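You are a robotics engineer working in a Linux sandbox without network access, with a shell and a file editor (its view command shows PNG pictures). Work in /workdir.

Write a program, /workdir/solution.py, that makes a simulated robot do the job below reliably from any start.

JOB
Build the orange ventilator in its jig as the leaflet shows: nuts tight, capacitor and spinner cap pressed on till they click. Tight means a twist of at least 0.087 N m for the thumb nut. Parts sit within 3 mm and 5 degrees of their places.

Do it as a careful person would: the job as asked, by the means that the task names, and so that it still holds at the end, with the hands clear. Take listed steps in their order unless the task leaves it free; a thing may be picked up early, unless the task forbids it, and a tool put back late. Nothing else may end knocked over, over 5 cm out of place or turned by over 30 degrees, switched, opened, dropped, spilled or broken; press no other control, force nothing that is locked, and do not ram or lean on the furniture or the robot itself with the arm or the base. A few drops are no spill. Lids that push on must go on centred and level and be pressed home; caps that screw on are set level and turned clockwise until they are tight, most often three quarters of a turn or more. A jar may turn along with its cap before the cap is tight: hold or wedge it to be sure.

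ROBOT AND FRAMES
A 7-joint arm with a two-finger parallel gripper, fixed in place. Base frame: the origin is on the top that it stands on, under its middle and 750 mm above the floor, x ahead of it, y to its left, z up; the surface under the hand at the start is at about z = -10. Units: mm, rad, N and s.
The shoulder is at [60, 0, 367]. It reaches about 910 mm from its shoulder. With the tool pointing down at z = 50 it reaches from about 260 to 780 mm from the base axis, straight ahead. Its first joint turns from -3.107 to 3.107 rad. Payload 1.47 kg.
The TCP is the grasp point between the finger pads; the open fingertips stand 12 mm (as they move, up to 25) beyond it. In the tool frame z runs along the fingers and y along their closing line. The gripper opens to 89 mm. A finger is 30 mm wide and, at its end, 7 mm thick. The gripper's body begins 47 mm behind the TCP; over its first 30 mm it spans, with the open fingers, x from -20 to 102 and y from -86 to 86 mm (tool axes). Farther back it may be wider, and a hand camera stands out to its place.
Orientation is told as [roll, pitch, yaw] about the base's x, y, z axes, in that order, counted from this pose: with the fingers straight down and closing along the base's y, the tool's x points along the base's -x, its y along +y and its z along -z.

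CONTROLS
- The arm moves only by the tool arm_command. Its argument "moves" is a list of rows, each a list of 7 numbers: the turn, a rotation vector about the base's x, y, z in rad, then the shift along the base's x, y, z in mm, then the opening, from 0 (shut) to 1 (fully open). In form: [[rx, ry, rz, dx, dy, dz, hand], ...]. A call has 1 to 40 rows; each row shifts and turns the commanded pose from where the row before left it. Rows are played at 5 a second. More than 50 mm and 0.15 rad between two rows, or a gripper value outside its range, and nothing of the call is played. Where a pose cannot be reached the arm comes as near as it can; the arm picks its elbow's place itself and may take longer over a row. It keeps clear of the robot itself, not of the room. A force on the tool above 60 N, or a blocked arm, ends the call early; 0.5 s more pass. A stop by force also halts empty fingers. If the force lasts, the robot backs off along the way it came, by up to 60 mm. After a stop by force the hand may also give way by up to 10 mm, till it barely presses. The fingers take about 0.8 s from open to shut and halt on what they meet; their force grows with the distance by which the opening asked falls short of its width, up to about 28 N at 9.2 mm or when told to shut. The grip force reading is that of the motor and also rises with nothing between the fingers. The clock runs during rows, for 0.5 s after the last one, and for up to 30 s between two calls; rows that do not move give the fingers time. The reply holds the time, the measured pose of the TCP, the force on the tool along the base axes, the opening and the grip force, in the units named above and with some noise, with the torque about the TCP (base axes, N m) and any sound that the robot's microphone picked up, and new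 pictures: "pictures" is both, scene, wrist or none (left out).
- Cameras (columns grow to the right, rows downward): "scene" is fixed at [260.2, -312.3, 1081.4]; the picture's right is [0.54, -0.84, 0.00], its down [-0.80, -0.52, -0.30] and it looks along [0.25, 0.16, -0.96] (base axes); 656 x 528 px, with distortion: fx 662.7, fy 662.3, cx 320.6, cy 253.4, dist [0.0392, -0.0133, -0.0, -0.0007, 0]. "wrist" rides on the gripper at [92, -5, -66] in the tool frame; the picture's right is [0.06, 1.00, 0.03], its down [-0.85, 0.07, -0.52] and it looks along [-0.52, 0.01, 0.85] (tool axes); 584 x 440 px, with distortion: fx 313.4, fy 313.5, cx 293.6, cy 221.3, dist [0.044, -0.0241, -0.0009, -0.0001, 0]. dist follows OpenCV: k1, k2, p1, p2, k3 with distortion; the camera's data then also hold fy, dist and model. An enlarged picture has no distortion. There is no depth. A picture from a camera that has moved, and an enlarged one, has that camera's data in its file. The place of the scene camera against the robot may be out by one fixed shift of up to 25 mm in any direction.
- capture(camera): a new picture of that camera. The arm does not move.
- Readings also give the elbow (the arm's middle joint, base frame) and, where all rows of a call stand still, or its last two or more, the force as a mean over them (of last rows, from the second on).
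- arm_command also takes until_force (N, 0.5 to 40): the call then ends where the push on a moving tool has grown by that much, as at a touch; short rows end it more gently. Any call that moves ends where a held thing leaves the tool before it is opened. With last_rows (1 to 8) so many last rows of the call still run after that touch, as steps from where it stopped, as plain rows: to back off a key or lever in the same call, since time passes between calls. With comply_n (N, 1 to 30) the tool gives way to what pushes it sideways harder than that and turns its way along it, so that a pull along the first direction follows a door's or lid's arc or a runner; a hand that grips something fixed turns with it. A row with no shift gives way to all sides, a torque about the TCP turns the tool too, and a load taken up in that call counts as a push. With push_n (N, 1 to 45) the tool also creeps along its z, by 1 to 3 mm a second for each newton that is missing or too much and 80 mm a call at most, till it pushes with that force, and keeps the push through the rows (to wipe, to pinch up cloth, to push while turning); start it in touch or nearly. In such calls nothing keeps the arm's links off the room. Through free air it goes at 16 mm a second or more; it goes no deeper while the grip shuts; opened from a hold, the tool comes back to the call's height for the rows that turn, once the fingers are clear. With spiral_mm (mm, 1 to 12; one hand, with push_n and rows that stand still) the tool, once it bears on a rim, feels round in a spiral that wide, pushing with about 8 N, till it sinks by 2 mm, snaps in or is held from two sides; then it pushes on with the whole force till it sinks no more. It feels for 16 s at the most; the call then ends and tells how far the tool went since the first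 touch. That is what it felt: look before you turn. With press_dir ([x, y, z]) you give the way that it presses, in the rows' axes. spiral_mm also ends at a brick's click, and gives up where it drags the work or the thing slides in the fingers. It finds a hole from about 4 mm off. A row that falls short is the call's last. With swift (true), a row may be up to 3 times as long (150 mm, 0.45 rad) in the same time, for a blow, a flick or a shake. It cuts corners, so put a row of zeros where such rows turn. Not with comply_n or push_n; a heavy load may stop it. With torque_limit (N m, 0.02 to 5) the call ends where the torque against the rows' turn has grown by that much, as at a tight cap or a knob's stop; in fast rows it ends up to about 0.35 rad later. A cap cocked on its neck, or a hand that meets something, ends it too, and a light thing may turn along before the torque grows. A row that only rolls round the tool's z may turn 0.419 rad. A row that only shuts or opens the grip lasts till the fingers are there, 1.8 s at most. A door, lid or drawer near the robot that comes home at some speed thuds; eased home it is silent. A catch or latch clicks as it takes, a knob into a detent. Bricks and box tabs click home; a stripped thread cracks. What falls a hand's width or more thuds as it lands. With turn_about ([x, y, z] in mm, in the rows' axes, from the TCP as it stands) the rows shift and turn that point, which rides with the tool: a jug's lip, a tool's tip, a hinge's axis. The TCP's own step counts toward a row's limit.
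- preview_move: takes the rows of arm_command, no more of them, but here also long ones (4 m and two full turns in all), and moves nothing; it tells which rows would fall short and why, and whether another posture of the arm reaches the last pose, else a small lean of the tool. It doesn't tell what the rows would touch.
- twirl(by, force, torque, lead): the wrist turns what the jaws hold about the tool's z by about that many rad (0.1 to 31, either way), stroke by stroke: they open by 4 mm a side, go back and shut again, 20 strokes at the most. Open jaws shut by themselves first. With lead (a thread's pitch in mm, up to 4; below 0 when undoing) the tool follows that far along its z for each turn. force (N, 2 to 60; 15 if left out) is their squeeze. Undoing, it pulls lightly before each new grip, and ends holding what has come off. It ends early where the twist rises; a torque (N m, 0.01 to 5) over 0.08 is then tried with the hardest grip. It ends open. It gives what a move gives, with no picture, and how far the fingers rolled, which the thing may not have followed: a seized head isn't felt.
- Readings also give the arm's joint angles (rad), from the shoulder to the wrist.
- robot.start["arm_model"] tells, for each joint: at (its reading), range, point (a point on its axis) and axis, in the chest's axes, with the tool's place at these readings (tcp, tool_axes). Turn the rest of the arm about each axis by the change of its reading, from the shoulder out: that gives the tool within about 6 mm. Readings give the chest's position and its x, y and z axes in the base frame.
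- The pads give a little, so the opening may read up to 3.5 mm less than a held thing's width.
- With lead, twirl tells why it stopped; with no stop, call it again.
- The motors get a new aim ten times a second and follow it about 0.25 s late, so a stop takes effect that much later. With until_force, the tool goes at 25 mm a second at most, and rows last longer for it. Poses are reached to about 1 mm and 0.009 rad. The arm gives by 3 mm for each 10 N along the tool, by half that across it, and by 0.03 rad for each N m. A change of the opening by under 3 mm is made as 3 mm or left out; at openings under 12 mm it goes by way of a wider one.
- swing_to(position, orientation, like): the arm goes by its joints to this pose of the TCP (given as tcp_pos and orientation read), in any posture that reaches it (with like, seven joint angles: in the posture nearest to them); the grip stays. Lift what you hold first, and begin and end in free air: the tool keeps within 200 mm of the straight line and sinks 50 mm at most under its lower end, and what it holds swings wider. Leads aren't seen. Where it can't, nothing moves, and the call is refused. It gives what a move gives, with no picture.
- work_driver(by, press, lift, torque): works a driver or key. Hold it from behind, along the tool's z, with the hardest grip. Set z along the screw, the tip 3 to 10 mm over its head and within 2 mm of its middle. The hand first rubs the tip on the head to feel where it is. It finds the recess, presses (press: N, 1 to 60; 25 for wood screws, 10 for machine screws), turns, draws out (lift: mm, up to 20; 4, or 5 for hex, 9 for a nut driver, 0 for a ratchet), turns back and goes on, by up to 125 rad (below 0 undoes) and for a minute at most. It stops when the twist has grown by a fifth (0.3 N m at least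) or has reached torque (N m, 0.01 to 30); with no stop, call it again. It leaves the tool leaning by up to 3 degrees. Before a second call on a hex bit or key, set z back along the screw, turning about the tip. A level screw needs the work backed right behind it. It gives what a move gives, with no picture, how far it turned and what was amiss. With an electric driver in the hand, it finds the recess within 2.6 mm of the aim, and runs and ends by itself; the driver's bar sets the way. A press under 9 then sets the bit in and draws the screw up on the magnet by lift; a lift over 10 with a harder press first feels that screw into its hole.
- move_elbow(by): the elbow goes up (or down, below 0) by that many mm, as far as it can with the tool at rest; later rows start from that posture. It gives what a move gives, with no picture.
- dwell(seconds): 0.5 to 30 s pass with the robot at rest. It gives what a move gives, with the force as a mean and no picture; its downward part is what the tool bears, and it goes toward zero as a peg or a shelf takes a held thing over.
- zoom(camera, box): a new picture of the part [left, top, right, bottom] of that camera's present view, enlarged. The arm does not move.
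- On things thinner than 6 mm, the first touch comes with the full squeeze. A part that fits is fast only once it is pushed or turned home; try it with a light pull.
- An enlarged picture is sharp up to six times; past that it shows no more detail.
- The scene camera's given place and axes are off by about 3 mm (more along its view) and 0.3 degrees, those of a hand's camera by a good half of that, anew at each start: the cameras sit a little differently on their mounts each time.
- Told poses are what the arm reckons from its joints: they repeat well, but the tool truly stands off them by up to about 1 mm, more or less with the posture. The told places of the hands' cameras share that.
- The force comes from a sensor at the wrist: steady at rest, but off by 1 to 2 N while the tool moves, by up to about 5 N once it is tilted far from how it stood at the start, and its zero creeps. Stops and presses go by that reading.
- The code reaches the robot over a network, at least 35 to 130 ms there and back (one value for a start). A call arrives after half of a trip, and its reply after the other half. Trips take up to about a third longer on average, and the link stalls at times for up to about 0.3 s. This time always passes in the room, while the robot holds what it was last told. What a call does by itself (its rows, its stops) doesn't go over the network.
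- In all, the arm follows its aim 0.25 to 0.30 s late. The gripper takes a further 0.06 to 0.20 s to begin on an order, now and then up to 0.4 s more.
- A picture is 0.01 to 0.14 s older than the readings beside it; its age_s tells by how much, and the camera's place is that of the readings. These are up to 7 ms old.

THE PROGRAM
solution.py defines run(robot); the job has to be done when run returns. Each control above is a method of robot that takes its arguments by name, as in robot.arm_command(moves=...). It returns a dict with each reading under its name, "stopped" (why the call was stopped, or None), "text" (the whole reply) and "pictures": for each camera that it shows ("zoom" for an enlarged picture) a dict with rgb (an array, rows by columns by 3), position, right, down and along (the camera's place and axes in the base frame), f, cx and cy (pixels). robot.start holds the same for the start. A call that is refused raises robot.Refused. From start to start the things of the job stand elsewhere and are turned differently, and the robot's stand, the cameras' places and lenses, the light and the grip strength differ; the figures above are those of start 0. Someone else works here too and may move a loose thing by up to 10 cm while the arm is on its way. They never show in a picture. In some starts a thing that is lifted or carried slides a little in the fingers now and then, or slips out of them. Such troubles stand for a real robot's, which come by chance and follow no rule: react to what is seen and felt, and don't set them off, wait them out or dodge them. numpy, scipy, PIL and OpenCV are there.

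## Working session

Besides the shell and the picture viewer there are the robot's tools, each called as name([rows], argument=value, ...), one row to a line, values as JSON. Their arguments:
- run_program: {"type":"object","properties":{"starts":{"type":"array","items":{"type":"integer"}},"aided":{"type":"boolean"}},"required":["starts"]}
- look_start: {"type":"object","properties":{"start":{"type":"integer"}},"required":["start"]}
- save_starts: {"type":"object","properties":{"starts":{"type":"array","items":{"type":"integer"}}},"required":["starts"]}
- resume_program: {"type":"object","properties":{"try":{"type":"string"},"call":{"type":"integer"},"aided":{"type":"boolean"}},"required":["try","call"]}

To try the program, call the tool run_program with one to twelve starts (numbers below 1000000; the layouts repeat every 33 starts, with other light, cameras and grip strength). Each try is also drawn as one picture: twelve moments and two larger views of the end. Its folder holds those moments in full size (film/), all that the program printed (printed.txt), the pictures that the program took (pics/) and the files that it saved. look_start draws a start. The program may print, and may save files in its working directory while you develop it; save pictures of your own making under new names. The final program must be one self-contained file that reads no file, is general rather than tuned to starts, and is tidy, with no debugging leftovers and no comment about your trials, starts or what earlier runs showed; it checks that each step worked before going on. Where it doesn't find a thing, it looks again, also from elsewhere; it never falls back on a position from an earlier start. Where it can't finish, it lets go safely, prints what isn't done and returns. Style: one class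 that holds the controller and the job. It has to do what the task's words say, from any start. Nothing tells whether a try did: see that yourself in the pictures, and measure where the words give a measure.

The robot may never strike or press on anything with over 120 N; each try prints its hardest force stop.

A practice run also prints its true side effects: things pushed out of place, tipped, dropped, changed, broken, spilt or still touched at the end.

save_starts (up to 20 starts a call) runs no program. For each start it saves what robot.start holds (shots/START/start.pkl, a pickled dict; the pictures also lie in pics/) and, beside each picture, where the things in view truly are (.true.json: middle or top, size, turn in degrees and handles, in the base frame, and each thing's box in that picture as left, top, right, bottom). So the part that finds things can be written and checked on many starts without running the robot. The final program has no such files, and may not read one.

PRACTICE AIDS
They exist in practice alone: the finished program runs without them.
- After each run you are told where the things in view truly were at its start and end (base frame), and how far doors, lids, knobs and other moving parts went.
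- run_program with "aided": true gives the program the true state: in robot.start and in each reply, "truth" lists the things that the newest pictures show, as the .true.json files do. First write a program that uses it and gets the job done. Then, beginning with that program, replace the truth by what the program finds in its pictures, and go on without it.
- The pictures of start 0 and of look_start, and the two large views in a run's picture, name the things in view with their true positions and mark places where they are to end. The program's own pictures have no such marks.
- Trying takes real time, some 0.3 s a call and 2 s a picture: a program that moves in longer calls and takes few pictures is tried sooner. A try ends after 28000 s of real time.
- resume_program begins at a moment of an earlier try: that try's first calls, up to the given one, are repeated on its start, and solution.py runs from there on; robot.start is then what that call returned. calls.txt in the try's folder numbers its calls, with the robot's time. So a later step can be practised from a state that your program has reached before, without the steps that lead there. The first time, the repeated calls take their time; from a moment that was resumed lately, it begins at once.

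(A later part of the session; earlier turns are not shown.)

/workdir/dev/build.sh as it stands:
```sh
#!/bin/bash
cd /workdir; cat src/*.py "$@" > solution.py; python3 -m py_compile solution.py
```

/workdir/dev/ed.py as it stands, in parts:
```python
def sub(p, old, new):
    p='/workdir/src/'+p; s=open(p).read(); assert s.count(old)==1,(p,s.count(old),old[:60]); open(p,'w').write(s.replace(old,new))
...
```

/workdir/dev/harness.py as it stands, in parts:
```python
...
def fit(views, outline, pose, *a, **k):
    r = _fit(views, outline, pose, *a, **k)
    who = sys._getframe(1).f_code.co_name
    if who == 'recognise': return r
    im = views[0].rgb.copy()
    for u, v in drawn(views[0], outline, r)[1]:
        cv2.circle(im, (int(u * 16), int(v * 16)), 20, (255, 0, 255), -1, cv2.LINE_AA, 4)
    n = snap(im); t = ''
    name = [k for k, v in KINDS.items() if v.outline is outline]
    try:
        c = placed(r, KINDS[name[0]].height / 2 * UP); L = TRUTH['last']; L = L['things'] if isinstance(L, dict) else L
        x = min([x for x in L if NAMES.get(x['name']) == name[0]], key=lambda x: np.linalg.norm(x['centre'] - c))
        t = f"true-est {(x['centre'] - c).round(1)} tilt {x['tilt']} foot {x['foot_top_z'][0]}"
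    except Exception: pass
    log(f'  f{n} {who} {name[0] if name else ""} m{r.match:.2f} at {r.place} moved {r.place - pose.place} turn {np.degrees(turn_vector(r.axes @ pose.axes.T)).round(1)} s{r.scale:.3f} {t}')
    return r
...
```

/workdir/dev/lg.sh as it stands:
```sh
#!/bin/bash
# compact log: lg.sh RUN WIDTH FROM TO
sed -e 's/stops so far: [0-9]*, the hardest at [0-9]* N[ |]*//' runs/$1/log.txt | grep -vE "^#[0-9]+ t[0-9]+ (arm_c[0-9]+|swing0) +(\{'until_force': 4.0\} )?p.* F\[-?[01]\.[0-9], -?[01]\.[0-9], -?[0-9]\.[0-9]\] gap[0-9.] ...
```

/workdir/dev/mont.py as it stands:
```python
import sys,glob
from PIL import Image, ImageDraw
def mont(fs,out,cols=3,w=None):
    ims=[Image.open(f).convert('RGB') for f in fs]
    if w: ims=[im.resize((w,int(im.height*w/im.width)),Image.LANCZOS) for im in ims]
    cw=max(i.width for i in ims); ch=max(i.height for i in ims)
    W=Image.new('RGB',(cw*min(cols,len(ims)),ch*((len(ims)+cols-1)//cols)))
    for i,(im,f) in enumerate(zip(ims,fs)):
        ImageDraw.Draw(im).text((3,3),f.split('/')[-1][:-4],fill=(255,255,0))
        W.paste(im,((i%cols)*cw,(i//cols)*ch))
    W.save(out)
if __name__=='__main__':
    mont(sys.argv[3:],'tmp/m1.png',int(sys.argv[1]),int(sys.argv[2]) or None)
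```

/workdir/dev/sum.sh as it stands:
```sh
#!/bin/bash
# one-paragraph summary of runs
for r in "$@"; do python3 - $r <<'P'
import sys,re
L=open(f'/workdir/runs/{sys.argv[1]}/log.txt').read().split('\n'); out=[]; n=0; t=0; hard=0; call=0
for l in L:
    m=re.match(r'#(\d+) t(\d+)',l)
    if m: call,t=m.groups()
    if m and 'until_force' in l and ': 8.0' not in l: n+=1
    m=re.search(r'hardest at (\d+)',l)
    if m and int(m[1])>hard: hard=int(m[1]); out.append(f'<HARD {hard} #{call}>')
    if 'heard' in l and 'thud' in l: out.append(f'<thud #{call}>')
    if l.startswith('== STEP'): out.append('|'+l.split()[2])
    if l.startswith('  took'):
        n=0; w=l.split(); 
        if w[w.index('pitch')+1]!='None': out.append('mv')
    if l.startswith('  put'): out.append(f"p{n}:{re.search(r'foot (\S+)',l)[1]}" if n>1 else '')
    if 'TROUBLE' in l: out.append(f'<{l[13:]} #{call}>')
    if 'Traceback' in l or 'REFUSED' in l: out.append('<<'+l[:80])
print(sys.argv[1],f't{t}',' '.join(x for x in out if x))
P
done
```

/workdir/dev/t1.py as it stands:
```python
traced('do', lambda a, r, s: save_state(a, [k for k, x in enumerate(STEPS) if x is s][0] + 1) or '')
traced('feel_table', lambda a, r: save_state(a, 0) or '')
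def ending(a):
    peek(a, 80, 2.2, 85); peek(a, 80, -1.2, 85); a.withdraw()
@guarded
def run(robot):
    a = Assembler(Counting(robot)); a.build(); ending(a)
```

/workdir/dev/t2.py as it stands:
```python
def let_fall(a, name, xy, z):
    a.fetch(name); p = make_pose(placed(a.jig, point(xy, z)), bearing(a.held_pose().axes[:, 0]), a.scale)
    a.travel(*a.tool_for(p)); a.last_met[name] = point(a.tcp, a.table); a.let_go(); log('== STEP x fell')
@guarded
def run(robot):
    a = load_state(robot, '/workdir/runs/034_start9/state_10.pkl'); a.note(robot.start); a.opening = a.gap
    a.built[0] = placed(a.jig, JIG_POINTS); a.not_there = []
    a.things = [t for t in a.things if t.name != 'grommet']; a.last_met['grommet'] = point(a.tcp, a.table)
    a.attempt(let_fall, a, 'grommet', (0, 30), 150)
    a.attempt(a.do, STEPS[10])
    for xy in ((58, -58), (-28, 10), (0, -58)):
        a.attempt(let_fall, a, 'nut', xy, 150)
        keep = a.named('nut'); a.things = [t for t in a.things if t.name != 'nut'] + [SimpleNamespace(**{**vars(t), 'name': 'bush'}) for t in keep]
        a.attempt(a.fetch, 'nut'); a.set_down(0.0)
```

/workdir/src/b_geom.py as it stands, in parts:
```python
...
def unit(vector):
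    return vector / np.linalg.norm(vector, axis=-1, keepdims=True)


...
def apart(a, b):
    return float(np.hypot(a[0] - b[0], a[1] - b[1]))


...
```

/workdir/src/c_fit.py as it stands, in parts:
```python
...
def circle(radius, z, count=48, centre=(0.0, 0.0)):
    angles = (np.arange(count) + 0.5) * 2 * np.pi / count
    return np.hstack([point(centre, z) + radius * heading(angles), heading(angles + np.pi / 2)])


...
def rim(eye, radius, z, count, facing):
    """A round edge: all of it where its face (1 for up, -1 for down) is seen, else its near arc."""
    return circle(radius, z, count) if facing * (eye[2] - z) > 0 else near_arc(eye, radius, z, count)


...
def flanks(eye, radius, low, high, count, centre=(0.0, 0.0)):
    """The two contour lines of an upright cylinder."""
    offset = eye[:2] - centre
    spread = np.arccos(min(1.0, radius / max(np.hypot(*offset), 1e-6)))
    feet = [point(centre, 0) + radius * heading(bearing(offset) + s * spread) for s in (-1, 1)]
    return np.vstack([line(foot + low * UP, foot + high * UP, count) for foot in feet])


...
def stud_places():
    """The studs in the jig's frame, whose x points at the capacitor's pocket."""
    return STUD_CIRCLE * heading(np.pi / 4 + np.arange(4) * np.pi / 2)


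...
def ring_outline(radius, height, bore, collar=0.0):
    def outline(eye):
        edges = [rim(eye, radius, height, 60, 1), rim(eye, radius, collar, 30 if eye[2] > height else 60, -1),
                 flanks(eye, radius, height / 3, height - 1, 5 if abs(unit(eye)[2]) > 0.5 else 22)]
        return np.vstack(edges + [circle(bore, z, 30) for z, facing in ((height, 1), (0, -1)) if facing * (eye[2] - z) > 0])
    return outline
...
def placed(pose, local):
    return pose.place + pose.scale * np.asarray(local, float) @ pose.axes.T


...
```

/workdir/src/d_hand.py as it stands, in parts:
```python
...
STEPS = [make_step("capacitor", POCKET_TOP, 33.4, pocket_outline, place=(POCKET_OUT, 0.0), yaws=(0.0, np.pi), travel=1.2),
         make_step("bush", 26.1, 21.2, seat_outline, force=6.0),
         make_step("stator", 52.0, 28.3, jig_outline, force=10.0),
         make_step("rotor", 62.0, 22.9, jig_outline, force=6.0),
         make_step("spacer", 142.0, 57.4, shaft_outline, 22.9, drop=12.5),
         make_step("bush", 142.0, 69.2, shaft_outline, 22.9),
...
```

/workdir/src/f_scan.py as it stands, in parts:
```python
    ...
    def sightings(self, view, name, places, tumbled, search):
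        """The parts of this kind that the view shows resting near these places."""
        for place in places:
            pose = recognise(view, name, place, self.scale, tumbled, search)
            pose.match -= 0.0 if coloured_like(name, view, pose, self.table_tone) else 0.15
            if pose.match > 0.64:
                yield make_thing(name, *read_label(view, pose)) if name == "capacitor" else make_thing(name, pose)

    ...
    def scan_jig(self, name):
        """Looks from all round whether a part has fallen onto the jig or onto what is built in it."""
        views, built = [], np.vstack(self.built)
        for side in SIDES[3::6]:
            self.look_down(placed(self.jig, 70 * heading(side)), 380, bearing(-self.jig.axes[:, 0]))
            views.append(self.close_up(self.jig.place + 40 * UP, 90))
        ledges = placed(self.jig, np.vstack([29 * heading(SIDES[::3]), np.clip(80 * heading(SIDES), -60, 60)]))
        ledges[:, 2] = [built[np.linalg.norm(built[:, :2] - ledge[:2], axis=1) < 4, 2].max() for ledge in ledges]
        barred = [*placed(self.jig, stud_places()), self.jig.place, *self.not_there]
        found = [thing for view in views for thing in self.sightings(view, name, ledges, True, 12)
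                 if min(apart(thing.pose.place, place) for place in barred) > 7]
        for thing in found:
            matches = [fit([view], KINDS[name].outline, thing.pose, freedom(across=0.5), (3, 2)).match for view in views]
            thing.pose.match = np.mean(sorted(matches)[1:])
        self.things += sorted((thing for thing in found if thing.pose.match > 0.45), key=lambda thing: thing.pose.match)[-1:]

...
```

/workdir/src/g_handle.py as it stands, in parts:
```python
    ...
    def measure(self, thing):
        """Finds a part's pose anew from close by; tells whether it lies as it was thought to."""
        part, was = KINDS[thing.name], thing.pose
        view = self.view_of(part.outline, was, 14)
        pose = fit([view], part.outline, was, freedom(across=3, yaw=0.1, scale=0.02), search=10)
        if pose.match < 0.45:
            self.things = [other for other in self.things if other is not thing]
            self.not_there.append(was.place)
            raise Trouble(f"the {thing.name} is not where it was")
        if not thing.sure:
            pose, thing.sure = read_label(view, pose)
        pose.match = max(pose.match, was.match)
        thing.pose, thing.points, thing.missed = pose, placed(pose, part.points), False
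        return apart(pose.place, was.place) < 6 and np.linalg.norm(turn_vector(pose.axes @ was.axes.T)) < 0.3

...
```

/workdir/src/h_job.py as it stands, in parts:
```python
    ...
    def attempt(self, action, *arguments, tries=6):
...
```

resume_program(try="034_start9", call=372, aided=true)

```text
start 9: the program ran to its end; ended at 1696 s after 873 calls; force stops 0; side effects: none; picture: runs/037_start9/film.png
truly, at the start (base frame, mm): bronze bush middle [357.0, -142.0, -2.0], turned 43.0 degrees; bronze bush middle [414.0, -279.0, -2.0], turned 53.0 degrees; wound stator middle [415.0, -20.0, 10.0], turned 120.0 degrees; motor rotor middle [262.0, 37.0, 51.0], turned 71.0 degrees; nylon spacer middle [443.0, -333.0, -3.0], turned 61.0 degrees; front shell middle [480.0, 86.0, 15.0], turned -41.0 degrees; black grommet middle [391.0, -187.0, -4.0], turned -66.0 degrees; black grommet middle [575.0, -90.0, -4.0], turned 71.0 degrees; black grommet middle [351.0, -108.0, -4.0], turned -121.0 degrees; black grommet middle [412.0, -226.0, -4.0], turned -133.0 degrees; fan impeller middle [712.0, -279.0, 2.0], turned -37.0 degrees; thumb nut middle [284.0, -161.0, -2.0], turned 152.0 degrees; thumb nut middle [348.0, -347.0, -2.0], turned 44.0 degrees; thumb nut middle [641.0, -433.0, -2.0], turned 67.0 degrees; thumb nut middle [507.0, -421.0, -2.0], turned -21.0 degrees; run capacitor middle [598.0, -29.0, 0.0], turned 73.0 degrees
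truly, at the end (base frame, mm): wound stator middle [487.0, -118.0, 38.0], turned 129.0 degrees; motor rotor middle [486.0, -118.0, 74.0], turned 34.0 degrees; front shell middle [487.0, -118.0, 65.0], turned -142.0 degrees; black grommet middle [433.0, -112.0, 80.0], turned -120.0 degrees; black grommet middle [539.0, -124.0, 80.0], turned 93.0 degrees; black grommet middle [492.0, -65.0, 80.0], turned -171.0 degrees; black grommet middle [480.0, -171.0, 80.0], turned -119.0 degrees; fan impeller middle [712.0, -279.0, 2.0], turned -37.0 degrees; thumb nut middle [284.0, -161.0, -2.0], turned 152.0 degrees; thumb nut middle [515.0, -109.0, 81.0], turned 27.0 degrees; thumb nut middle [641.0, -433.0, -2.0], turned 67.0 degrees; thumb nut middle [507.0, -421.0, -2.0], turned -21.0 degrees; run capacitor middle [440.0, -154.0, 36.0], turned -52.0 degrees; spinner cap middle [317.0, -33.0, 3.0], turned -111.0 degrees; rear shell middle [478.0, -124.0, 50.0], turned -52.0 degrees; leaflet middle [716.0, 63.0, 123.0], turned -52.0 degrees
Trying again: the nut is not where it was.
Trying again: the nut is not where it was.
Trying again: the nut is not where it was.
Trying again: the nut is not where it was.
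Trying again: the nut is not where it was.
)
    ~~~~~~~~~^^^^^^^^^^^^^^^^
  File "solution.py", line 1504, in attempt
    return action(*arguments)
  File "solution.py", line 1365, in fetch
    way = self.take(self.likeliest(name))
  File "solution.py", line 1597, in g
    r = f(self, *a, **k)
  File "solution.py", line 1270, in take
    if self.measure(thing):
       ~~~~~~~~~~~~^^^^^^^
  File "solution.py", line 1242, in measure
    raise Trouble(f"the {thing.name} is not where it was")
<run_path>.Trouble: the nut is not where it was
```

```bash
cd /workdir && sed -i "s/if who == 'recognise': return r/if who in ('recognise', 'scan_jig', '<listcomp>'): return r/" dev/harness.py; dev/lg.sh 037_start9 120 | grep -v "id size.*None\|^#" | grep -E "took|measure|STEP|^scan_jig" | tail -21;  python3 dev/mont.py 6 260 $(grep -oE "^  f[0-9]+ measure nut" runs/037_start9/log.txt | tail -6 | grep -oE "[0-9]+" | xargs printf "runs/037_start9/f%03d.jpg ")
```

```text
f48 measure nut m0.81 [-0.48 0.32 0. ] T [1.1 0.7 0.5]
took nut off -135 lean 0.00 tips 3.5 pitch None gap 17.2 held [-0.85 0.47 28.37]
== STEP x fell
scan_jig []
f82 measure nut m0.60 [-0.69 -0.89 0. ] turn [-0. -0. 1.3] T [ 0.6 0.5 -0.7] tilt 90
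took nut off 90 lean 0.00 tips 2.8 pitch 1.5707963267948963 gap 15.6 held [-4.8 0.06 19.8 ]
f86 measure nut m0.84 [-0.61 -0.95 0. ] turn [0. 0. 0.8] T [ 1.1 1.7 -0.5] tilt 90
took nut off 90 lean -0.96 tips 1.5 pitch 0.0 gap 16.0 held [-3.37 -0.53 31.27]
f90 measure nut m0.77 [ 0.5 -1.35 0. ] T [1.5 0.7 0.6]
took nut off 45 lean 0.00 tips 3.5 pitch None gap 15.6 held [ 0.36 0.13 29.17]
f94 measure nut m0.75 [ 0.53 -0.18 0. ] T [0.8 0.4 0.6]
took nut off 45 lean 0.00 tips 3.5 pitch None gap 15.6 held [-0.81 -0.32 28.47]
== STEP x fell
f96 measure nut m0.22 [-2.2 1.7 0. ] turn [-0. -0. -0.9] T [ 149.3 -193.9 81.3]
f97 measure nut m0.23 [-0.66 1.91 0. ] turn [ 0. -0. 4.5] T [ 115.9 -219.5 81.3]
f98 measure nut m0.28 [-0.79 1.69 0. ] turn [0. 0. 3.1] T [ 116.3 -219.3 81.3]
f99 measure nut m0.20 [-0.53 1.76 0. ] turn [0. 0. 3.] T [ 116.1 -219.3 81.3]
f100 measure nut m0.29 [-0.18 1.72 0. ] turn [0. 0. 3.9] T [ 115.6 -219.3 81.3]
f101 measure nut m0.25 [-0.87 1.96 0. ] turn [0. 0. 1.8] T [ 116.1 -219.4 81.3]
if self.measure(thing):
File "solution.py",line 1242,in measure
```

View /workdir/tmp/m1.png

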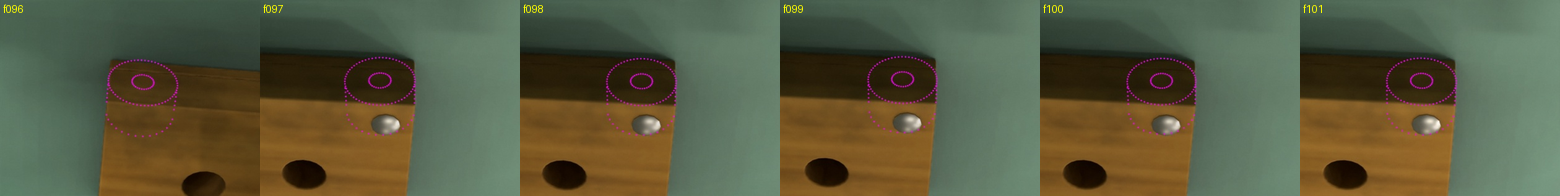

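```bash
cd /workdir && grep "id size" runs/037_start9/log.txt | grep -v None | cut -c1-60 | sort | uniq | head; grep -h "id size" runs/03[34]*/log.txt | grep -v None | awk '{print $(NF-1),$NF}' | sort | awk '{a[$1]=a[$1]" "substr($2,3)} END{for(k in a) print k, a[k]}' | cut -c1-90; python3 dev/mont.py 4 380 runs/037_start9/f0{82,86,90,48}.jpg
```

```text
  id size 3 at [ 422.92 -166.61] -> grommet 0.84
  id size 3 at [407.16 104.26] -> nut 0.68
  id size 3 at [407.48 107.07] -> nut 0.67
  id size 3 at [407.48 107.07] -> nut 0.68
  id size 3 at [407.48 107.07] -> nut 0.70
  id size 4 at [407.48 107.07] -> nut 0.69
  id size 7 at [ 316.69 -174.3 ] -> nut 0.73
  id size 9 at [370.53  82.86] -> nut 0.69
rotor  74 79 79 79 80 80 81 84
spacer  76 79 79 80 80 81 82 83
cap  64 67 83 85 89 90 90 91 92 94
nut  65 78 81 82 84 85 85 85 88 88 88 88 89 89 90 90 90 90 91 91 91 91 91 91 91 91 91 91 9
capacitor  67 84 84 85 85 86 89 89 90
bush  77 78 82 84 85 86 87 87 87 87 88 88 88 89 89 90 91
stator  84 88 88 88 89 90 91 91 93
shell  77 78 84 84 85 85 86 88
impeller  76 78 78 80 80 81 81 81
grommet  81 81 82 82 84 84 84 84 84 85 85 85 85 85 86 86 86 86 87 87 87 87 87 87 87 87 88 
```

View /workdir/tmp/m1.png

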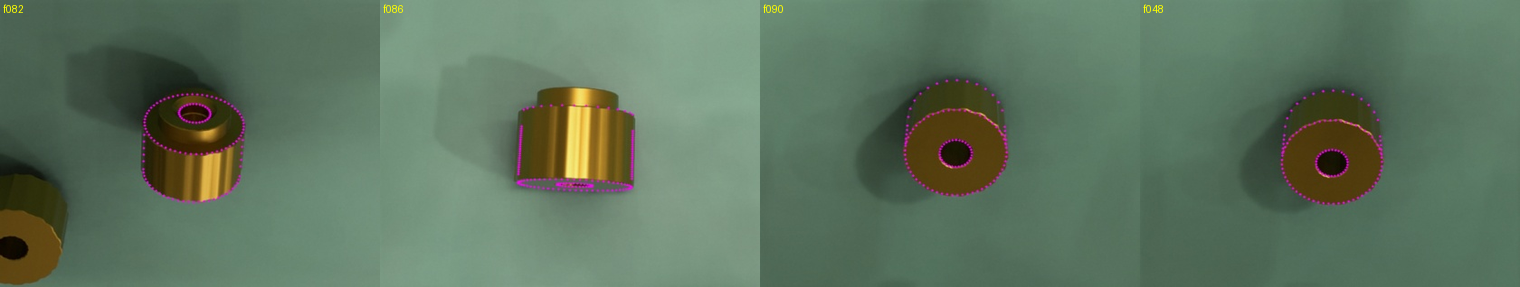

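```bash
cd /workdir && python3 - <<'E'
exec(open('/workdir/dev/ed.py').read())
sub('c_fit.py','''        return np.vstack(edges + [circle(bore''','''        if collar and unit(eye)[2] < 0.45:
            edges += [rim(eye, 5.6, 0.0, 50, -1), flanks(eye, 5.6, 0, collar, 6)]
        return np.vstack(edges + [circle(bore''')
sub('f_scan.py','''            if pose.match > 0.64:
                yield''','''            pose.match -= 0.09 * sum(apart(pose.place, empty) < 12 for other, empty in self.not_there if other == name)
            if pose.match > 0.64:
                yield''')
sub('f_scan.py','''        barred = [*placed(self.jig, stud_places()), self.jig.place, *self.not_there]
''','''        seats = [*placed(self.jig, stud_places()), self.jig.place]
''')
sub('f_scan.py','apart(thing.pose.place, place) for place in barred','apart(thing.pose.place, seat) for seat in seats')
sub('g_handle.py','self.not_there.append(was.place)','self.not_there.append((thing.name, was.place))')
sub('h_job.py','tries=6','tries=8')
E
python3 - <<'E'
s=open('/workdir/dev/t2.py').read()
s=s.replace("""    a.attempt(let_fall, a, 'grommet', (0, 30), 150)
    a.attempt(a.do, STEPS[10])
""","").replace("((58, -58), (-28, 10), (0, -58))","((-28, 10), (-58, 58), (0, -58))")
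open('/workdir/dev/t2.py','w').write(s)
E
dev/build.sh dev/harness.py dev/t2.py
```

```text
(no output)
```

resume_program(try="034_start9", call=372, aided=true)

```text
start 9: the program ran to its end; ended at 1089 s after 318 calls; force stops 0; side effects: none; picture: runs/038_start9/film.png
truly, at the start (base frame, mm): bronze bush middle [357.0, -142.0, -2.0], turned 43.0 degrees; bronze bush middle [414.0, -279.0, -2.0], turned 53.0 degrees; wound stator middle [415.0, -20.0, 10.0], turned 120.0 degrees; motor rotor middle [262.0, 37.0, 51.0], turned 71.0 degrees; nylon spacer middle [443.0, -333.0, -3.0], turned 61.0 degrees; front shell middle [480.0, 86.0, 15.0], turned -41.0 degrees; black grommet middle [391.0, -187.0, -4.0], turned -66.0 degrees; black grommet middle [575.0, -90.0, -4.0], turned 71.0 degrees; black grommet middle [351.0, -108.0, -4.0], turned -121.0 degrees; black grommet middle [412.0, -226.0, -4.0], turned -133.0 degrees; fan impeller middle [712.0, -279.0, 2.0], turned -37.0 degrees; thumb nut middle [284.0, -161.0, -2.0], turned 152.0 degrees; thumb nut middle [348.0, -347.0, -2.0], turned 44.0 degrees; thumb nut middle [641.0, -433.0, -2.0], turned 67.0 degrees; thumb nut middle [507.0, -421.0, -2.0], turned -21.0 degrees; run capacitor middle [598.0, -29.0, 0.0], turned 73.0 degrees
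truly, at the end (base frame, mm): wound stator middle [487.0, -119.0, 38.0], turned 129.0 degrees; motor rotor middle [486.0, -119.0, 74.0], turned 34.0 degrees; front shell middle [486.0, -119.0, 65.0], turned -142.0 degrees; black grommet middle [426.0, -162.0, -4.0], turned -109.0 degrees; black grommet middle [539.0, -124.0, 80.0], turned 104.0 degrees; black grommet middle [492.0, -65.0, 80.0], turned -171.0 degrees; black grommet middle [479.0, -171.0, 80.0], turned -119.0 degrees; fan impeller middle [712.0, -279.0, 2.0], turned -37.0 degrees; thumb nut middle [284.0, -161.0, -2.0], turned 152.0 degrees; thumb nut middle [426.0, 261.0, -2.0], turned 65.0 degrees; thumb nut middle [641.0, -433.0, -2.0], turned 67.0 degrees; thumb nut middle [507.0, -421.0, -2.0], turned -21.0 degrees; run capacitor middle [440.0, -155.0, 36.0], turned -52.0 degrees; spinner cap middle [317.0, -33.0, 3.0], turned -111.0 degrees; leaflet middle [716.0, 63.0, 123.0], turned -52.0 degrees; rear shell middle [478.0, -125.0, 50.0], turned -52.0 degrees
Trying again: the fingers met something over the nut.
Trying again: the nut is not where it was.
```

```bash
cd /workdir && dev/lg.sh 038_start9 110 | grep -v "id size.*None\|^#" | grep -E "took|STEP|^scan_jig|TROU" | tail -21
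```

```text
took nut off -135 lean 0.00 tips 3.5 pitch None gap 17.2 held [ 0.37 0.23 28.86]
== STEP x fell
scan_jig [(array([-29.,10.,83.]),np.float64(0.89),0)]
!! TROUBLE the fingers met something over the nut
!! TROUBLE the nut is not where it was
scan_jig [(array([-29.,10.,83.]),np.float64(0.9),0)]
took nut off -120 lean 0.12 tips 1.5 pitch -0.0 gap 15.6 held [-9.83 -0.03 29.93]
took nut off -135 lean 0.00 tips 3.5 pitch None gap 16.8 held [-0.16 0.25 29.87]
took nut off -135 lean 0.00 tips 3.5 pitch None gap 16.8 held [-0.17 -0.25 28.96]
== STEP x fell
scan_jig [(array([-60.,57.,10.]),np.float64(0.88),0)]
took nut off -90 lean 0.12 tips 1.5 pitch -0.0 gap 17.2 held [-10.39 -0.01 29.66]
took nut off -135 lean 0.00 tips 3.5 pitch None gap 17.2 held [-0.55 0. 28.66]
took nut off -135 lean 0.00 tips 3.5 pitch None gap 17.2 held [ 0.05 -0.11 29.27]
== STEP x fell
scan_jig []
took nut off 90 lean 0.00 tips 2.8 pitch 1.5707963267948963 gap 16.0 held [-3.32 0.06 20.21]
took nut off 90 lean -0.96 tips 1.5 pitch 0.0 gap 16.0 held [-2.39 0.91 31.72]
took nut off -15 lean 0.00 tips 3.5 pitch None gap 16.8 held [-1.04 -0.14 29.17]
```

```bash
cd /workdir && dev/lg.sh 038_start9 140 "scan_jig" "not where" | grep -v "id size.*None" | head -14 | tail -12; dev/build.sh dev/harness.py dev/t1.py
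```

```text
#399 t688 c4 {uf8.0} p[514.0,-109.6,149.8] e[-0.1,-0.1,-0.3] F[-0.7,0.3,-0.3] gap56.8 
f3 measure nut m0.69 [-0.9 -0.24 0. ] T [0.8 0.7 0.4]
#402 t692 c5 {uf3.0} p[513.1,-109.7,113.3] e[-0.1,-0.0,9.8] F[-0.5,0.2,0.5] gap28.8 st 5: F
!! TROUBLE the fingers met something over the nut
#406 t698 c2 {uf8.0} p[476.1,-136.0,254.3] e[0.4,-0.2,-0.1] F[-0.8,0.2,0.0] gap88.8 
#409 t709 c3 {uf8.0} p[513.3,-109.6,149.3] e[0.1,0.1,-0.9] F[-0.5,0.0,-0.2] gap56.8 
f4 measure nut m0.43 [0.26 0.2 0. ] T [0.6 0.5 0.4]
!! TROUBLE the nut is not where it was
scan_jig [(array([-29.,10.,83.]),np.float64(0.9),0)]
#438 t752 c2 {uf8.0} p[476.1,-135.6,254.3] e[-0.2,-0.2,-0.1] F[-0.6,0.4,0.0] gap88.8 
#441 t759 c3 {uf8.0} p[534.1,-121.2,151.3] e[0.3,-0.3,-0.4] F[-0.5,0.1,-0.1] gap56.8 
f5 measure nut m0.66 [-0.84 -0.03 0. ] T [1.1 0.4 0.4]
```

run_program(starts=[10,11,12,18], aided=true)

```text
start 10: the program ran to its end; ended at 2501 s after 1212 calls; force stops 0; side effects: none; picture: runs/039_start10/film.png
truly, at the start (base frame, mm): bronze bush middle [579.0, 360.0, -2.0], turned 135.0 degrees; bronze bush middle [484.0, -39.0, -2.0], turned 112.0 degrees; wound stator middle [567.0, 169.0, 9.0], turned -119.0 degrees; motor rotor middle [379.0, 300.0, 50.0], turned 32.0 degrees; nylon spacer middle [390.0, 23.0, -3.0], turned -7.0 degrees; front shell middle [670.0, 118.0, 14.0], turned -134.0 degrees; black grommet middle [366.0, 105.0, -4.0], turned 34.0 degrees; black grommet middle [779.0, 244.0, -4.0], turned 46.0 degrees; black grommet middle [589.0, 12.0, -4.0], turned 139.0 degrees; fan impeller middle [361.0, -122.0, 2.0], turned -150.0 degrees; thumb nut middle [273.0, -44.0, -2.0], turned -116.0 degrees; thumb nut middle [398.0, 203.0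, -2.0], turned 77.0 degrees; thumb nut middle [339.0, 13.0, -2.0], turned -51.0 degrees; thumb nut middle [513.0, 295.0, -2.0], turned -149.0 degrees; run capacitor middle [542.0, -43.0, 0.0], turned -83.0 degrees; spinner cap middle [475.0, 402.0, 2.0], turned -87.0 degrees
truly, at the end (base frame, mm): wound stator middle [470.0, 79.0, 37.0], turned -126.0 degrees; motor rotor middle [470.0, 80.0, 72.0], turned 12.0 degrees; front shell middle [471.0, 80.0, 63.0], turned -53.0 degrees; black grommet middle [418.0, 76.0, 77.0], turned -38.0 degrees; black grommet middle [473.0, 28.0, 78.0], turned -5.0 degrees; black grommet middle [467.0, 131.0, 78.0], turned -8.0 degrees; black grommet middle [521.0, 82.0, 78.0], turned 66.0 degrees; fan impeller middle [325.0, 284.0, 2.0], turned -164.0 degrees; thumb nut middle [521.0, 83.0, 88.0], turned -46.0 degrees; thumb nut middle [466.0, 131.0, 88.0], turned 140.0 degrees; thumb nut middle [418.0, 76.0, 88.0], turned -14.0 degrees; thumb nut middle [473.0, 28.0, 88.0], turned -43.0 degrees; run capacitor middle [427.0, 117.0, 35.0], turned 49.0 degrees; spinner cap middle [475.0, 402.0, 2.0], turned -87.0 degrees; rear shell middle [462.0, 86.0, 48.0], turned -131.0 degrees; leaflet middle [689.0, -116.0, 135.0], turned -132.0 degrees
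Trying again: the stator slipped out of the fingers.
Trying again: the front shell does not go into its seat.
Trying again: the front shell does not go into its seat.
Trying again: the front shell does not go into its seat.
Trying again: the arm did not get where it was sent.
Trying again: the impeller does not go into its seat.
Trying again: the impeller does not go into its seat.
Trying again: the impeller does not go into its seat.
Trying again: the impeller does not go into its seat.
Trying again: the impeller does not go into its seat.
Trying again: the impeller does not go into its seat.
Trying again: the impeller does not go into its seat.
Stopped: the impeller does not go into its seat. Not done: impeller, cap.

start 11: the program ran to its end; ended at 739 s after 454 calls; force stops 0; side effects: none; picture: runs/039_start11/film.png
truly, at the start (base frame, mm): bronze bush middle [275.0, -627.0, 3.0], turned -104.0 degrees; bronze bush middle [450.0, -116.0, 3.0], turned 32.0 degrees; wound stator middle [291.0, -207.0, 14.0], turned -139.0 degrees; motor rotor middle [462.0, -97.0, 17.0], turned -91.0 degrees; nylon spacer middle [176.0, -622.0, 2.0], turned 31.0 degrees; front shell middle [415.0, -213.0, 19.0], turned -70.0 degrees; black grommet middle [141.0, -462.0, 1.0], turned -153.0 degrees; black grommet middle [218.0, -451.0, 1.0], turned 179.0 degrees; black grommet middle [278.0, -488.0, 1.0], turned 65.0 degrees; black grommet middle [101.0, -479.0, 1.0], turned -149.0 degrees; fan impeller middle [376.0, -537.0, 7.0], turned 102.0 degrees; thumb nut middle [426.0, -399.0, 2.0], turned 50.0 degrees; thumb nut middle [18.0, -612.0, 2.0], turned -112.0 degrees; thumb nut middle [103.0, -168.0, 2.0], turned 102.0 degrees; thumb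 nut middle [102.0, -393.0, 2.0], turned -171.0 degrees; run capacitor middle [223.0, -71.0, 5.0], turned 89.0 degrees
truly, at the end (base frame, mm): bronze bush middle [304.0, -370.0, 24.0], turned -118.0 degrees; bronze bush middle [451.0, -115.0, 3.0], turned 31.0 degrees; wound stator middle [303.0, -370.0, 43.0], turned -95.0 degrees; motor rotor middle [382.0, 42.0, 11.0], turned 155.0 degrees; nylon spacer middle [176.0, -622.0, 2.0], turned 31.0 degrees; front shell middle [415.0, -213.0, 19.0], turned -70.0 degrees; black grommet middle [141.0, -462.0, 1.0], turned -153.0 degrees; black grommet middle [218.0, -451.0, 1.0], turned 179.0 degrees; black grommet middle [278.0, -488.0, 1.0], turned 65.0 degrees; black grommet middle [101.0, -479.0, 1.0], turned -149.0 degrees; fan impeller middle [376.0, -537.0, 7.0], turned 102.0 degrees; thumb nut middle [426.0, -399.0, 2.0], turned 50.0 degrees; thumb nut middle [18.0, -612.0, 2.0], turned -112.0 degrees; thumb nut middle [103.0, -168.0, 2.0], turned 102.0 degrees; thumb nut middle [102.0, -393.0, 2.0], turned -171.0 degrees; run capacitor middle [245.0, -371.0, 41.0], turned 91.0 degrees
Trying again: the rotor does not go into its seat.
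Trying again: the arm did not get where it was sent.
Trying again: the arm did not get where it was sent.
Trying again: the arm did not get where it was sent.
Trying again: the rotor slipped out of the fingers.
Stopped: no rotor was found. Not done: rotor, spacer, bush, front shell, grommet, grommet, grommet, grommet, nut, nut, nut, nut, impeller, cap.

start 12: the program ran to its end; ended at 1365 s after 534 calls; force stops 0; side effects: none; picture: runs/039_start12/film.png
truly, at the start (base frame, mm): bronze bush middle [532.0, -474.0, -3.0], turned 45.0 degrees; bronze bush middle [329.0, 22.0, -3.0], turned -136.0 degrees; wound stator middle [407.0, -54.0, 9.0], turned -55.0 degrees; motor rotor middle [216.0, -125.0, 53.0], turned -178.0 degrees; nylon spacer middle [622.0, -384.0, -4.0], turned -146.0 degrees; front shell middle [460.0, 66.0, 15.0], turned 62.0 degrees; black grommet middle [322.0, -185.0, -5.0], turned 23.0 degrees; black grommet middle [559.0, 8.0, -5.0], turned -39.0 degrees; black grommet middle [458.0, -504.0, -5.0], turned 138.0 degrees; black grommet middle [586.0, -63.0, -5.0], turned 62.0 degrees; fan impeller middle [658.0, -220.0, 1.0], turned -54.0 degrees; thumb nut middle [556.0, -281.0, -3.0], turned -54.0 degrees; thumb nut middle [596.0, -324.0, -3.0], turned -88.0 degrees; thumb nut middle [750.0, -346.0, -3.0], turned -54.0 degrees; thumb nut middle [333.0, -88.0, -3.0], turned -45.0 degrees; run capacitor middle [357.0, -229.0, -1.0], turned -98.0 degrees
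truly, at the end (base frame, mm): wound stator middle [500.0, -143.0, 39.0], turned 28.0 degrees; front shell middle [500.0, -143.0, 68.0], turned 43.0 degrees; black grommet middle [444.0, -141.0, 83.0], turned -57.0 degrees; black grommet middle [555.0, -144.0, 83.0], turned 168.0 degrees; fan impeller middle [494.0, -147.0, 119.0], turned -98.0 degrees; thumb nut middle [556.0, -144.0, 94.0], turned 126.0 degrees; thumb nut middle [502.0, -87.0, 94.0], turned -134.0 degrees; thumb nut middle [444.0, -141.0, 94.0], turned 145.0 degrees; run capacitor middle [455.0, -184.0, 37.0], turned 133.0 degrees; spinner cap middle [500.0, -143.0, 142.0], turned -94.0 degrees; rear shell middle [492.0, -150.0, 51.0], turned -47.0 degrees; leaflet middle [715.0, 57.0, 116.0], turned -47.0 degrees; ring choke middle [705.0, -447.0, -2.0], turned -45.0 degrees
The ventilator is built.

start 18: the program ran to its end; ended at 1524 s after 626 calls; force stops 0; side effects: none; picture: runs/039_start18/film.png
truly, at the start (base frame, mm): bronze bush middle [133.0, -297.0, 6.0], turned -128.0 degrees; bronze bush middle [96.0, -565.0, 6.0], turned 53.0 degrees; wound stator middle [279.0, -319.0, 17.0], turned -100.0 degrees; motor rotor middle [448.0, -197.0, 19.0], turned 85.0 degrees; nylon spacer middle [86.0, -695.0, 5.0], turned 127.0 degrees; front shell middle [392.0, -283.0, 22.0], turned -98.0 degrees; black grommet middle [136.0, -754.0, 4.0], turned 3.0 degrees; black grommet middle [456.0, -201.0, 4.0], turned -8.0 degrees; black grommet middle [408.0, -490.0, 4.0], turned -94.0 degrees; black grommet middle [183.0, -657.0, 4.0], turned 141.0 degrees; fan impeller middle [348.0, -631.0, 9.0], turned -80.0 degrees; thumb nut middle [360.0, -460.0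, 5.0], turned -42.0 degrees; thumb nut middle [224.0, -162.0, 5.0], turned -141.0 degrees; thumb nut middle [193.0, -515.0, 5.0], turned 47.0 degrees; thumb nut middle [197.0, -552.0, 5.0], turned -172.0 degrees; run capacitor middle [188.0, -298.0, 8.0], turned -165.0 degrees
truly, at the end (base frame, mm): wound stator middle [283.0, -433.0, 45.0], turned -102.0 degrees; front shell middle [283.0, -433.0, 71.0], turned 179.0 degrees; black grommet middle [246.0, -468.0, 86.0], turned 3.0 degrees; black grommet middle [247.0, -395.0, 86.0], turned -99.0 degrees; black grommet middle [319.0, -470.0, 86.0], turned 124.0 degrees; fan impeller middle [284.0, -440.0, 119.0], turned -29.0 degrees; thumb nut middle [319.0, -470.0, 96.0], turned -172.0 degrees; thumb nut middle [320.0, -396.0, 96.0], turned 91.0 degrees; thumb nut middle [246.0, -395.0, 96.0], turned -46.0 degrees; run capacitor middle [226.0, -432.0, 43.0], turned -91.0 degrees; spinner cap middle [283.0, -433.0, 140.0], turned 16.0 degrees; rear shell middle [273.0, -433.0, 56.0], turned -91.0 degrees; leaflet middle [569.0, -442.0, 122.0], turned -91.0 degrees; ring choke middle [219.0, -826.0, 6.0], turned -146.0 degrees; cooling fan middle [405.0, -803.0, 12.0], turned -138.0 degrees
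Trying again: the capacitor is not where it was.
The ventilator is built.
```

```bash
cd /workdir; dev/sum.sh 039_start{10,11,12,18}
```

```text
039_start10 t2501 |0 mv mv |1 |2 <the stator slipped out of the fingers #169> |2 |3 |4 |5 |6 <the front shell does not go into its seat #315> |6 <the front shell does not go into its seat #373> |6 <the front shell does not go into its seat #431> |6 |7 |8 <the arm did not get where it was sent #485> <<#488 swing_to REFUSED it found no way there; nothing moved |8 <<#492 swing_to REFUSED it found no way there; nothing moved mv |9 |10 mv |11 |12 p2:97.6 |13 mv |14 |15 <the impeller does not go into its seat #766> <<#770 swing_to REFUSED it found no way there; nothing moved |15 <the impeller does not go into its seat #829> |15 <the impeller does not go into its seat #891> |15 <the impeller does not go into its seat #950> |15 <the impeller does not go into its seat #1009> |15 <the impeller does not go into its seat #1071> |15 <the impeller does not go into its seat #1132> |15 <the impeller does not go into its seat #1190>
039_start11 t739 |0 mv mv |1 |2 <<#161 swing_to REFUSED it found no way there; nothing moved |3 mv <the rotor does not go into its seat #251> <the arm did not get where it was sent #257> <the arm did not get where it was sent #263> <the arm did not get where it was sent #267> <the rotor slipped out of the fingers #273> |3 <no rotor was found #440>
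039_start12 t1365 |0 mv mv |1 |2 |3 |4 |5 <<#220 swing_to REFUSED it found no way there; nothing moved |6 p2:49.8 |7 |8 |9 |10 |11 |12 |13 mv |14 <<#444 swing_to REFUSED it found no way there; nothing moved |15 |16
039_start18 t1524 |0 <the capacitor is not where it was #64> |0 mv <<#99 swing_to REFUSED it found no way there; nothing moved mv |1 |2 |3 mv |4 |5 |6 |7 mv |8 |9 |10 |11 |12 mv |13 |14 p2:97.2 |15 |16
```

```bash
cd /workdir && dev/lg.sh 039_start10 150 "STEP 6" "TROUBLE" | grep -v "uf8\|id size" | head -14; echo ...; dev/lg.sh 039_start10 150 "STEP 15" "TROUBLE" | grep -v "uf8\|id size"| head -14; grep "^#48[3-5]" runs/039_start10/log.txt | cut -c1-330; grep "table .* scale" runs/039_start10/log.txt
```

```text
== STEP 6 front shell
f44 measure front shell m0.80 [ 0.83 -0.95 0. ] T [-0.3 -0.1 0.2]
#273 t482 c5 {uf3.0} p[671.6,118.0,49.1] e[0.3,-0.1,-0.3] F[0.6,0.2,-0.5] gap40.0 
f45 take front shell m0.62 [-0.32 -0.17 0. ] T [0. 0.1 0.2]
took front shell off -45 lean 0.00 tips 33.8 pitch None gap 27.5 held [-0.33 -0.22 58.07]
f46 check_load front shell m0.48 [-0.42 0.08 -1.06] turn [ 0.4 0.4 -0. ] T [ 0. -0.2 0.6]
f47 check_load front shell m0.47 [-0.42 0.11 -1.05] turn [ 0.4 0.4 -0. ] T [ 0. -0.3 0.6]
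f48 sight_seat m0.55 [-0.91 -0.04 0. ] turn [0. 0. 0.2] 
#283 t501 c40 {uf12.0} p[471.2,79.6,125.8] e[0.5,0.0,31.1] F[0.5,0.4,0.0] gap27.5 st 33: F
#285 t504 c15 {uf12.0} p[471.7,79.9,125.6] e[1.0,0.3,30.9] F[0.5,-0.2,0.0] gap27.5 st 7: F
f49 check_load front shell m0.48 [-0.24 0.04 -0.29] turn [0.2 0.2 0. ] T [0.5 0.1 0.3]
f50 check_load front shell m0.45 [-0.24 0.03 -0.28] turn [0.2 0.2 0. ] T [0.5 0.1 0.3]
#288 t507 c15 {uf12.0} p[472.3,79.6,125.8] e[1.5,0.8,30.8] F[0.2,0.2,0.2] gap27.5 st 6: F
#290 t509 c15 {uf12.0} p[472.8,81.4,125.8] e[1.4,0.7,30.8] F[0.3,0.0,0.2] gap27.5 st 6: F
...
== STEP 15 impeller
#713 t1768 c14 p[348.1,-97.5,246.0] e[-0.1,1.0,-0.0] F[-0.8,2.2,-0.6] gap88.8 q3=-0.4 
f128 measure impeller m0.86 [-0.02 0.04 0. ] turn [ 0. 0. -0.3] T [-5.7 2.6 0.7]
#722 t1783 c5 {uf3.0} p[364.0,-130.5,28.5] e[0.6,-0.6,-0.8] F[-0.5,0.4,-0.8] gap52.5 
f129 take impeller m0.67 [1.03 0.4 0. ] turn [ 0. 0. -1.3] T [-5.7 2.2 0.6] tilt 1
took impeller off -37 lean -0.65 tips 10.0 pitch None gap 40.8 held [-17.03 -0.23 34.87]
#729 t1796 swing0 p[466.6,77.4,237.8] e[1.4,0.5,1.2] F[0.2,2.3,0.3] gap40.8 q3=-0.5 
f130 check_load impeller m0.67 [-0.06 0.07 -0.16] turn [-0. 0.1 0. ] T [-2.4 5. 0.4] tilt 1
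f131 check_load impeller m0.67 [-0.08 0.07 -0.17] turn [-0. 0.1 0. ] T [-2.4 5. 0.4] tilt 1
f132 sight_seat m0.00 [0. 0. 0.] 
#734 t1803 c16 {uf6.0} p[463.9,77.8,164.0] e[-0.0,0.2,30.6] F[-1.0,1.0,-3.7] gap40.8 q3=-1.9 st 6: F
#736 t1806 c15 {uf6.0} p[463.4,77.3,163.7] e[-0.5,-0.3,30.3] F[-1.0,0.6,-3.7] gap40.8 q3=-1.9 st 5: F
f133 check_load impeller m0.61 [-0.02 -0.26 -0.77] turn [-0.1 0.3 -0. ] T [-2.6 5.4 1.1] tilt 1
f134 check_load impeller m0.62 [-0. -0.26 -0.67] turn [-0.1 0.3 -0. ] T [-2.6 5.4 1. ] tilt 1
#483 t818 arm_c3  p[419.0, 76.8, 124.7] e[-0.7,-0.3,-0.3] r[2,-2,-3] F[0.5, 0.3, -0.2] gap22.1 gf0.0 q3=-0.1 
#484 t820 arm_c1  p[419.4, 76.9, 170.7] e[0.4,0.1,0.6] r[3,0,-3] F[0.8, 0.3, -0.6] gap88.8 gf0.0 q3=-0.1 
#485 t825 arm_c12  p[199.9, -204.3, 237.0] e[22.6,14.9,-9.0] r[-4,47,60] F[0.0, 0.4, -0.3] gap88.8 gf0.1 q3=-1.3 out of reach, approached as far as the arm can: row 12 (row 12: the arm would meet the robot's body; short by 29.0 mm and 0.07 rad)
  table -8.77 scale 0.977 fix [-2.39  0.39 -1.19 -0.    0.   -0.  ]
```

```bash
cd /workdir && dev/lg.sh 039_start10 110 "STEP 6" "STEP 7" | grep "measure\|sight_seat\|took"; python3 dev/mont.py 4 400 runs/039_start10/f0{44,46,48}.jpg $(grep -oE "^  f[0-9]+ measure front" runs/039_start10/log.txt | tail -1 | grep -oE "[0-9]+" | xargs printf "runs/039_start10/f%03d.jpg ") runs/039_start10/f{130,132}.jpg $(ls runs/039_start10/f*.jpg | tail -2)
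```

```text
f44 measure front shell m0.80 [ 0.83 -0.95 0. ] T [-0.3 -0.1 0.2]
took front shell off -45 lean 0.00 tips 33.8 pitch None gap 27.5 held [-0.33 -0.22 58.07]
f48 sight_seat m0.55 [-0.91 -0.04 0. ] turn [0. 0. 0.2] 
f53 measure front shell m0.64 [0.49 0.62 0. ] turn [0. 0. 0.8] T [ 0. -0.8 0.2]
took front shell off 45 lean 0.00 tips 33.8 pitch None gap 27.5 held [-0.1 -0.16 58.37]
f57 sight_seat m0.52 [0.3 0.26 0. ] turn [ 0. 0. -0.3] 
f62 measure front shell m0.61 [-0.08 -0.65 0. ] turn [ 0. 0. -0.3] T [ 0.6 -0.5 0.2]
took front shell off 45 lean 0.00 tips 33.8 pitch None gap 27.5 held [ 0. -0.18 58.67]
f66 sight_seat m0.60 [0.02 0.15 0. ] turn [0. 0. 0.1] 
f71 measure front shell m0.56 [0.27 0.16 0. ] turn [ 0. 0. -0.6] T [-0.1 -0.8 0.2]
took front shell off 135 lean 0.00 tips 33.8 pitch None gap 27.2 held [ 0.6 -0.02 58.07]
f75 sight_seat m0.56 [0.24 0.29 0. ] turn [ 0. 0. -0.2] 
```

View /workdir/tmp/m1.png

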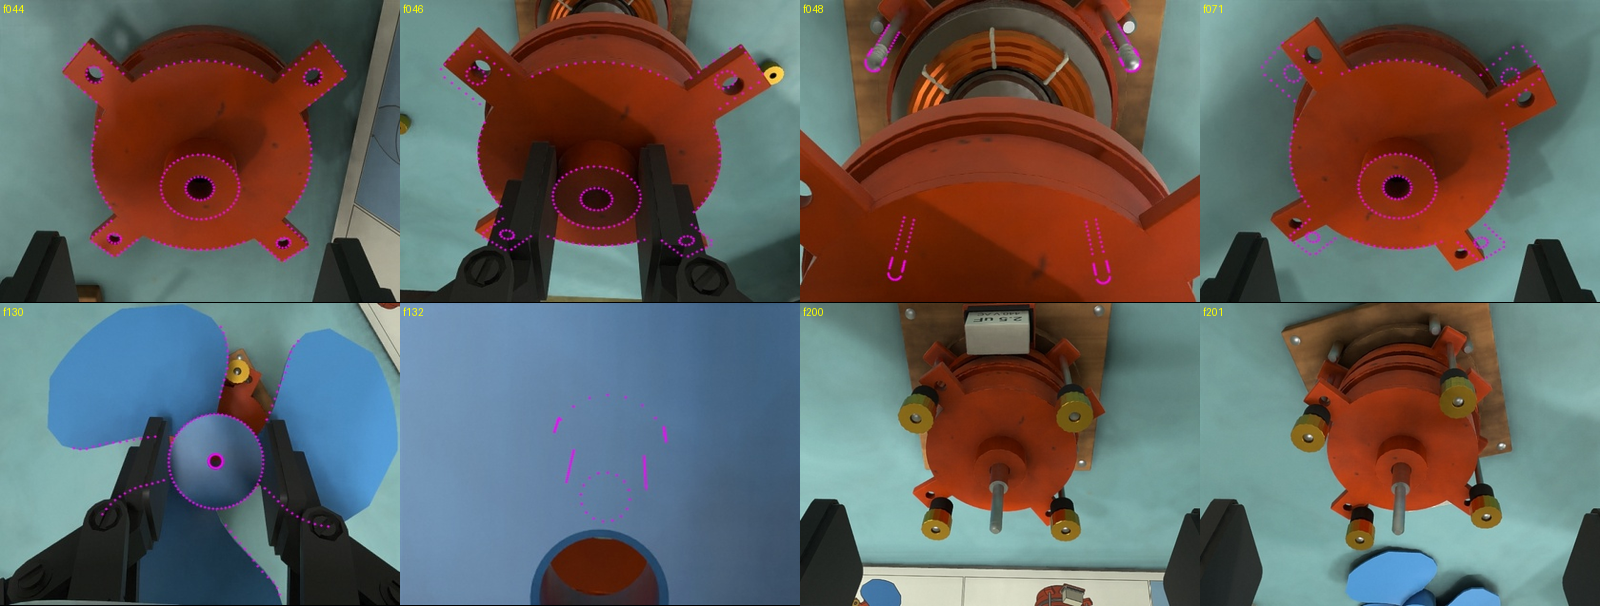

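```bash
cd /workdir && sed -n '/STEP 15/,$p' runs/039_start10/log.txt | grep -E "until_force': 6.0|took" | sed -E 's/.* p\[([-0-9.]+), ([-0-9.]+), ([-0-9.]+)\].*q3=([-0-9.]+).*/\3/; s/  took impeller (off [-0-9]+ lean [-0-9.]+).*/\n\1/' | tr '\n' ' ' | cut -c1-700; echo; grep "^#73[5-9]\|^#74[0-3]" runs/039_start10/log.txt | cut -c1-150; for r in 033_start{1,2,3,4} 034_start{5,6,7} 039_start{12,18}; do sed -n '/STEP 15/,/STEP 16/p' runs/$r/log.txt | grep -E "until_force': 6.0|took imp" | sed -E 's/.* p\[([-0-9.]+), ([-0-9.]+), ([-0-9.]+)\].*q3=([-0-9.]+).*/\3 q\4/; s/  took impeller (off [-0-9]+ lean [-0-9.]+).*/\1/' | tr '\n' ' '; echo -n "; "; done
```

```text
 off -37 lean -0.65 164.0 163.7 164.7 163.7 163.5 163.9 163.8 164.4 164.0 163.6 164.1 164.0 163.3 164.8 168.0 167.8  off -37 lean -0.65 163.9 164.6 164.7 164.3 166.2 164.7 168.5 164.2 165.1 164.8 166.4 165.7 163.5 166.3 168.7 168.7  off -37 lean -0.65 163.1 163.7 164.5 163.8 164.6 164.5 163.8 167.7 164.7 164.7 164.2 168.2 164.7 165.8 164.3 165.6  off -37 lean -0.65 164.2 164.5 164.1 164.0 165.5 163.9 164.0 163.9 164.3 168.4 168.5 164.2 164.5 164.9 168.3 168.3  off -37 lean -0.65 164.8 164.6 164.5 164.7 164.8 164.5 165.2 164.5 165.1 164.6 165.5 168.5 164.8 168.6 168.4 168.6  off -37 lean -0.65 163.7 164.4 163.8 164.3 164.0 164.4 163.9 163.9 165.8 163.7 164.3 164.2 163.6 168.2 167.9 168.1  off

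#735 t1804 arm_c1  p[464.7, 77.8, 168.9] e[0.8,0.0,0.9] r[-1,-1,3] F[-0.5, 1.0, -0.7] gap40.8 gf28.0 q3=-1.9 
#736 t1806 arm_c15 {'until_force': 6.0} p[463.4, 77.3, 163.7] e[-0.5,-0.3,30.3] r[0,-3,0] F[-1.0, 0.6, -3.7] gap40.8 gf27.1 q3=-1.9 stopped in row 5: 
#738 t1806 arm_c1  p[464.0, 77.6, 168.5] e[0.6,0.3,0.8] r[-3,-6,-1] F[-0.7, 1.0, -0.9] gap40.8 gf27.4 q3=-1.9 
#739 t1808 arm_c15 {'until_force': 6.0} p[463.3, 76.6, 164.7] e[-0.5,-0.3,30.5] r[-3,-2,-1] F[-0.6, 1.3, -3.6] gap40.8 gf27.1 q3=-1.9 stopped in row 5
#740 t1809 arm_c1  p[463.9, 76.5, 169.8] e[0.6,-0.1,1.1] r[-3,-5,2] F[-0.7, 1.1, -1.0] gap40.8 gf27.6 q3=-1.9 
#741 t1811 arm_c15 {'until_force': 6.0} p[463.8, 79.0, 163.7] e[-0.6,0.3,29.5] r[-3,0,1] F[-0.7, 0.2, -4.1] gap40.8 gf27.3 q3=-1.9 stopped in row 6: t
#742 t1812 arm_c1  p[464.2, 78.9, 168.6] e[0.4,-0.1,0.9] r[-4,-3,-2] F[-0.5, 0.7, -1.3] gap40.8 gf27.4 q3=-1.9 
#743 t1813 arm_c15 {'until_force': 6.0} p[463.0, 77.8, 163.5] e[0.5,0.3,29.3] r[-3,0,-1] F[0.7, 0.8, -3.3] gap40.8 gf27.2 q3=-1.9 stopped in row 5: th
off 83 lean -0.65 148.4 q-0.0 ; off 83 lean -0.65 145.8 q0.2 ; off -157 lean -0.65 146.5 q0.1 ; off -157 lean -0.65 152.8 q-0.3 ; off -37 lean -0.65 142.7 q-0.0 142.6 q-0.0 ; off -37 lean -0.65 145.2 q0.1 ; off -157 lean -0.65 152.8 q0.2 ; off -157 lean -0.65 147.5 q0.0 ; off 83 lean -0.65 146.7 q-0.0 ; 
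```

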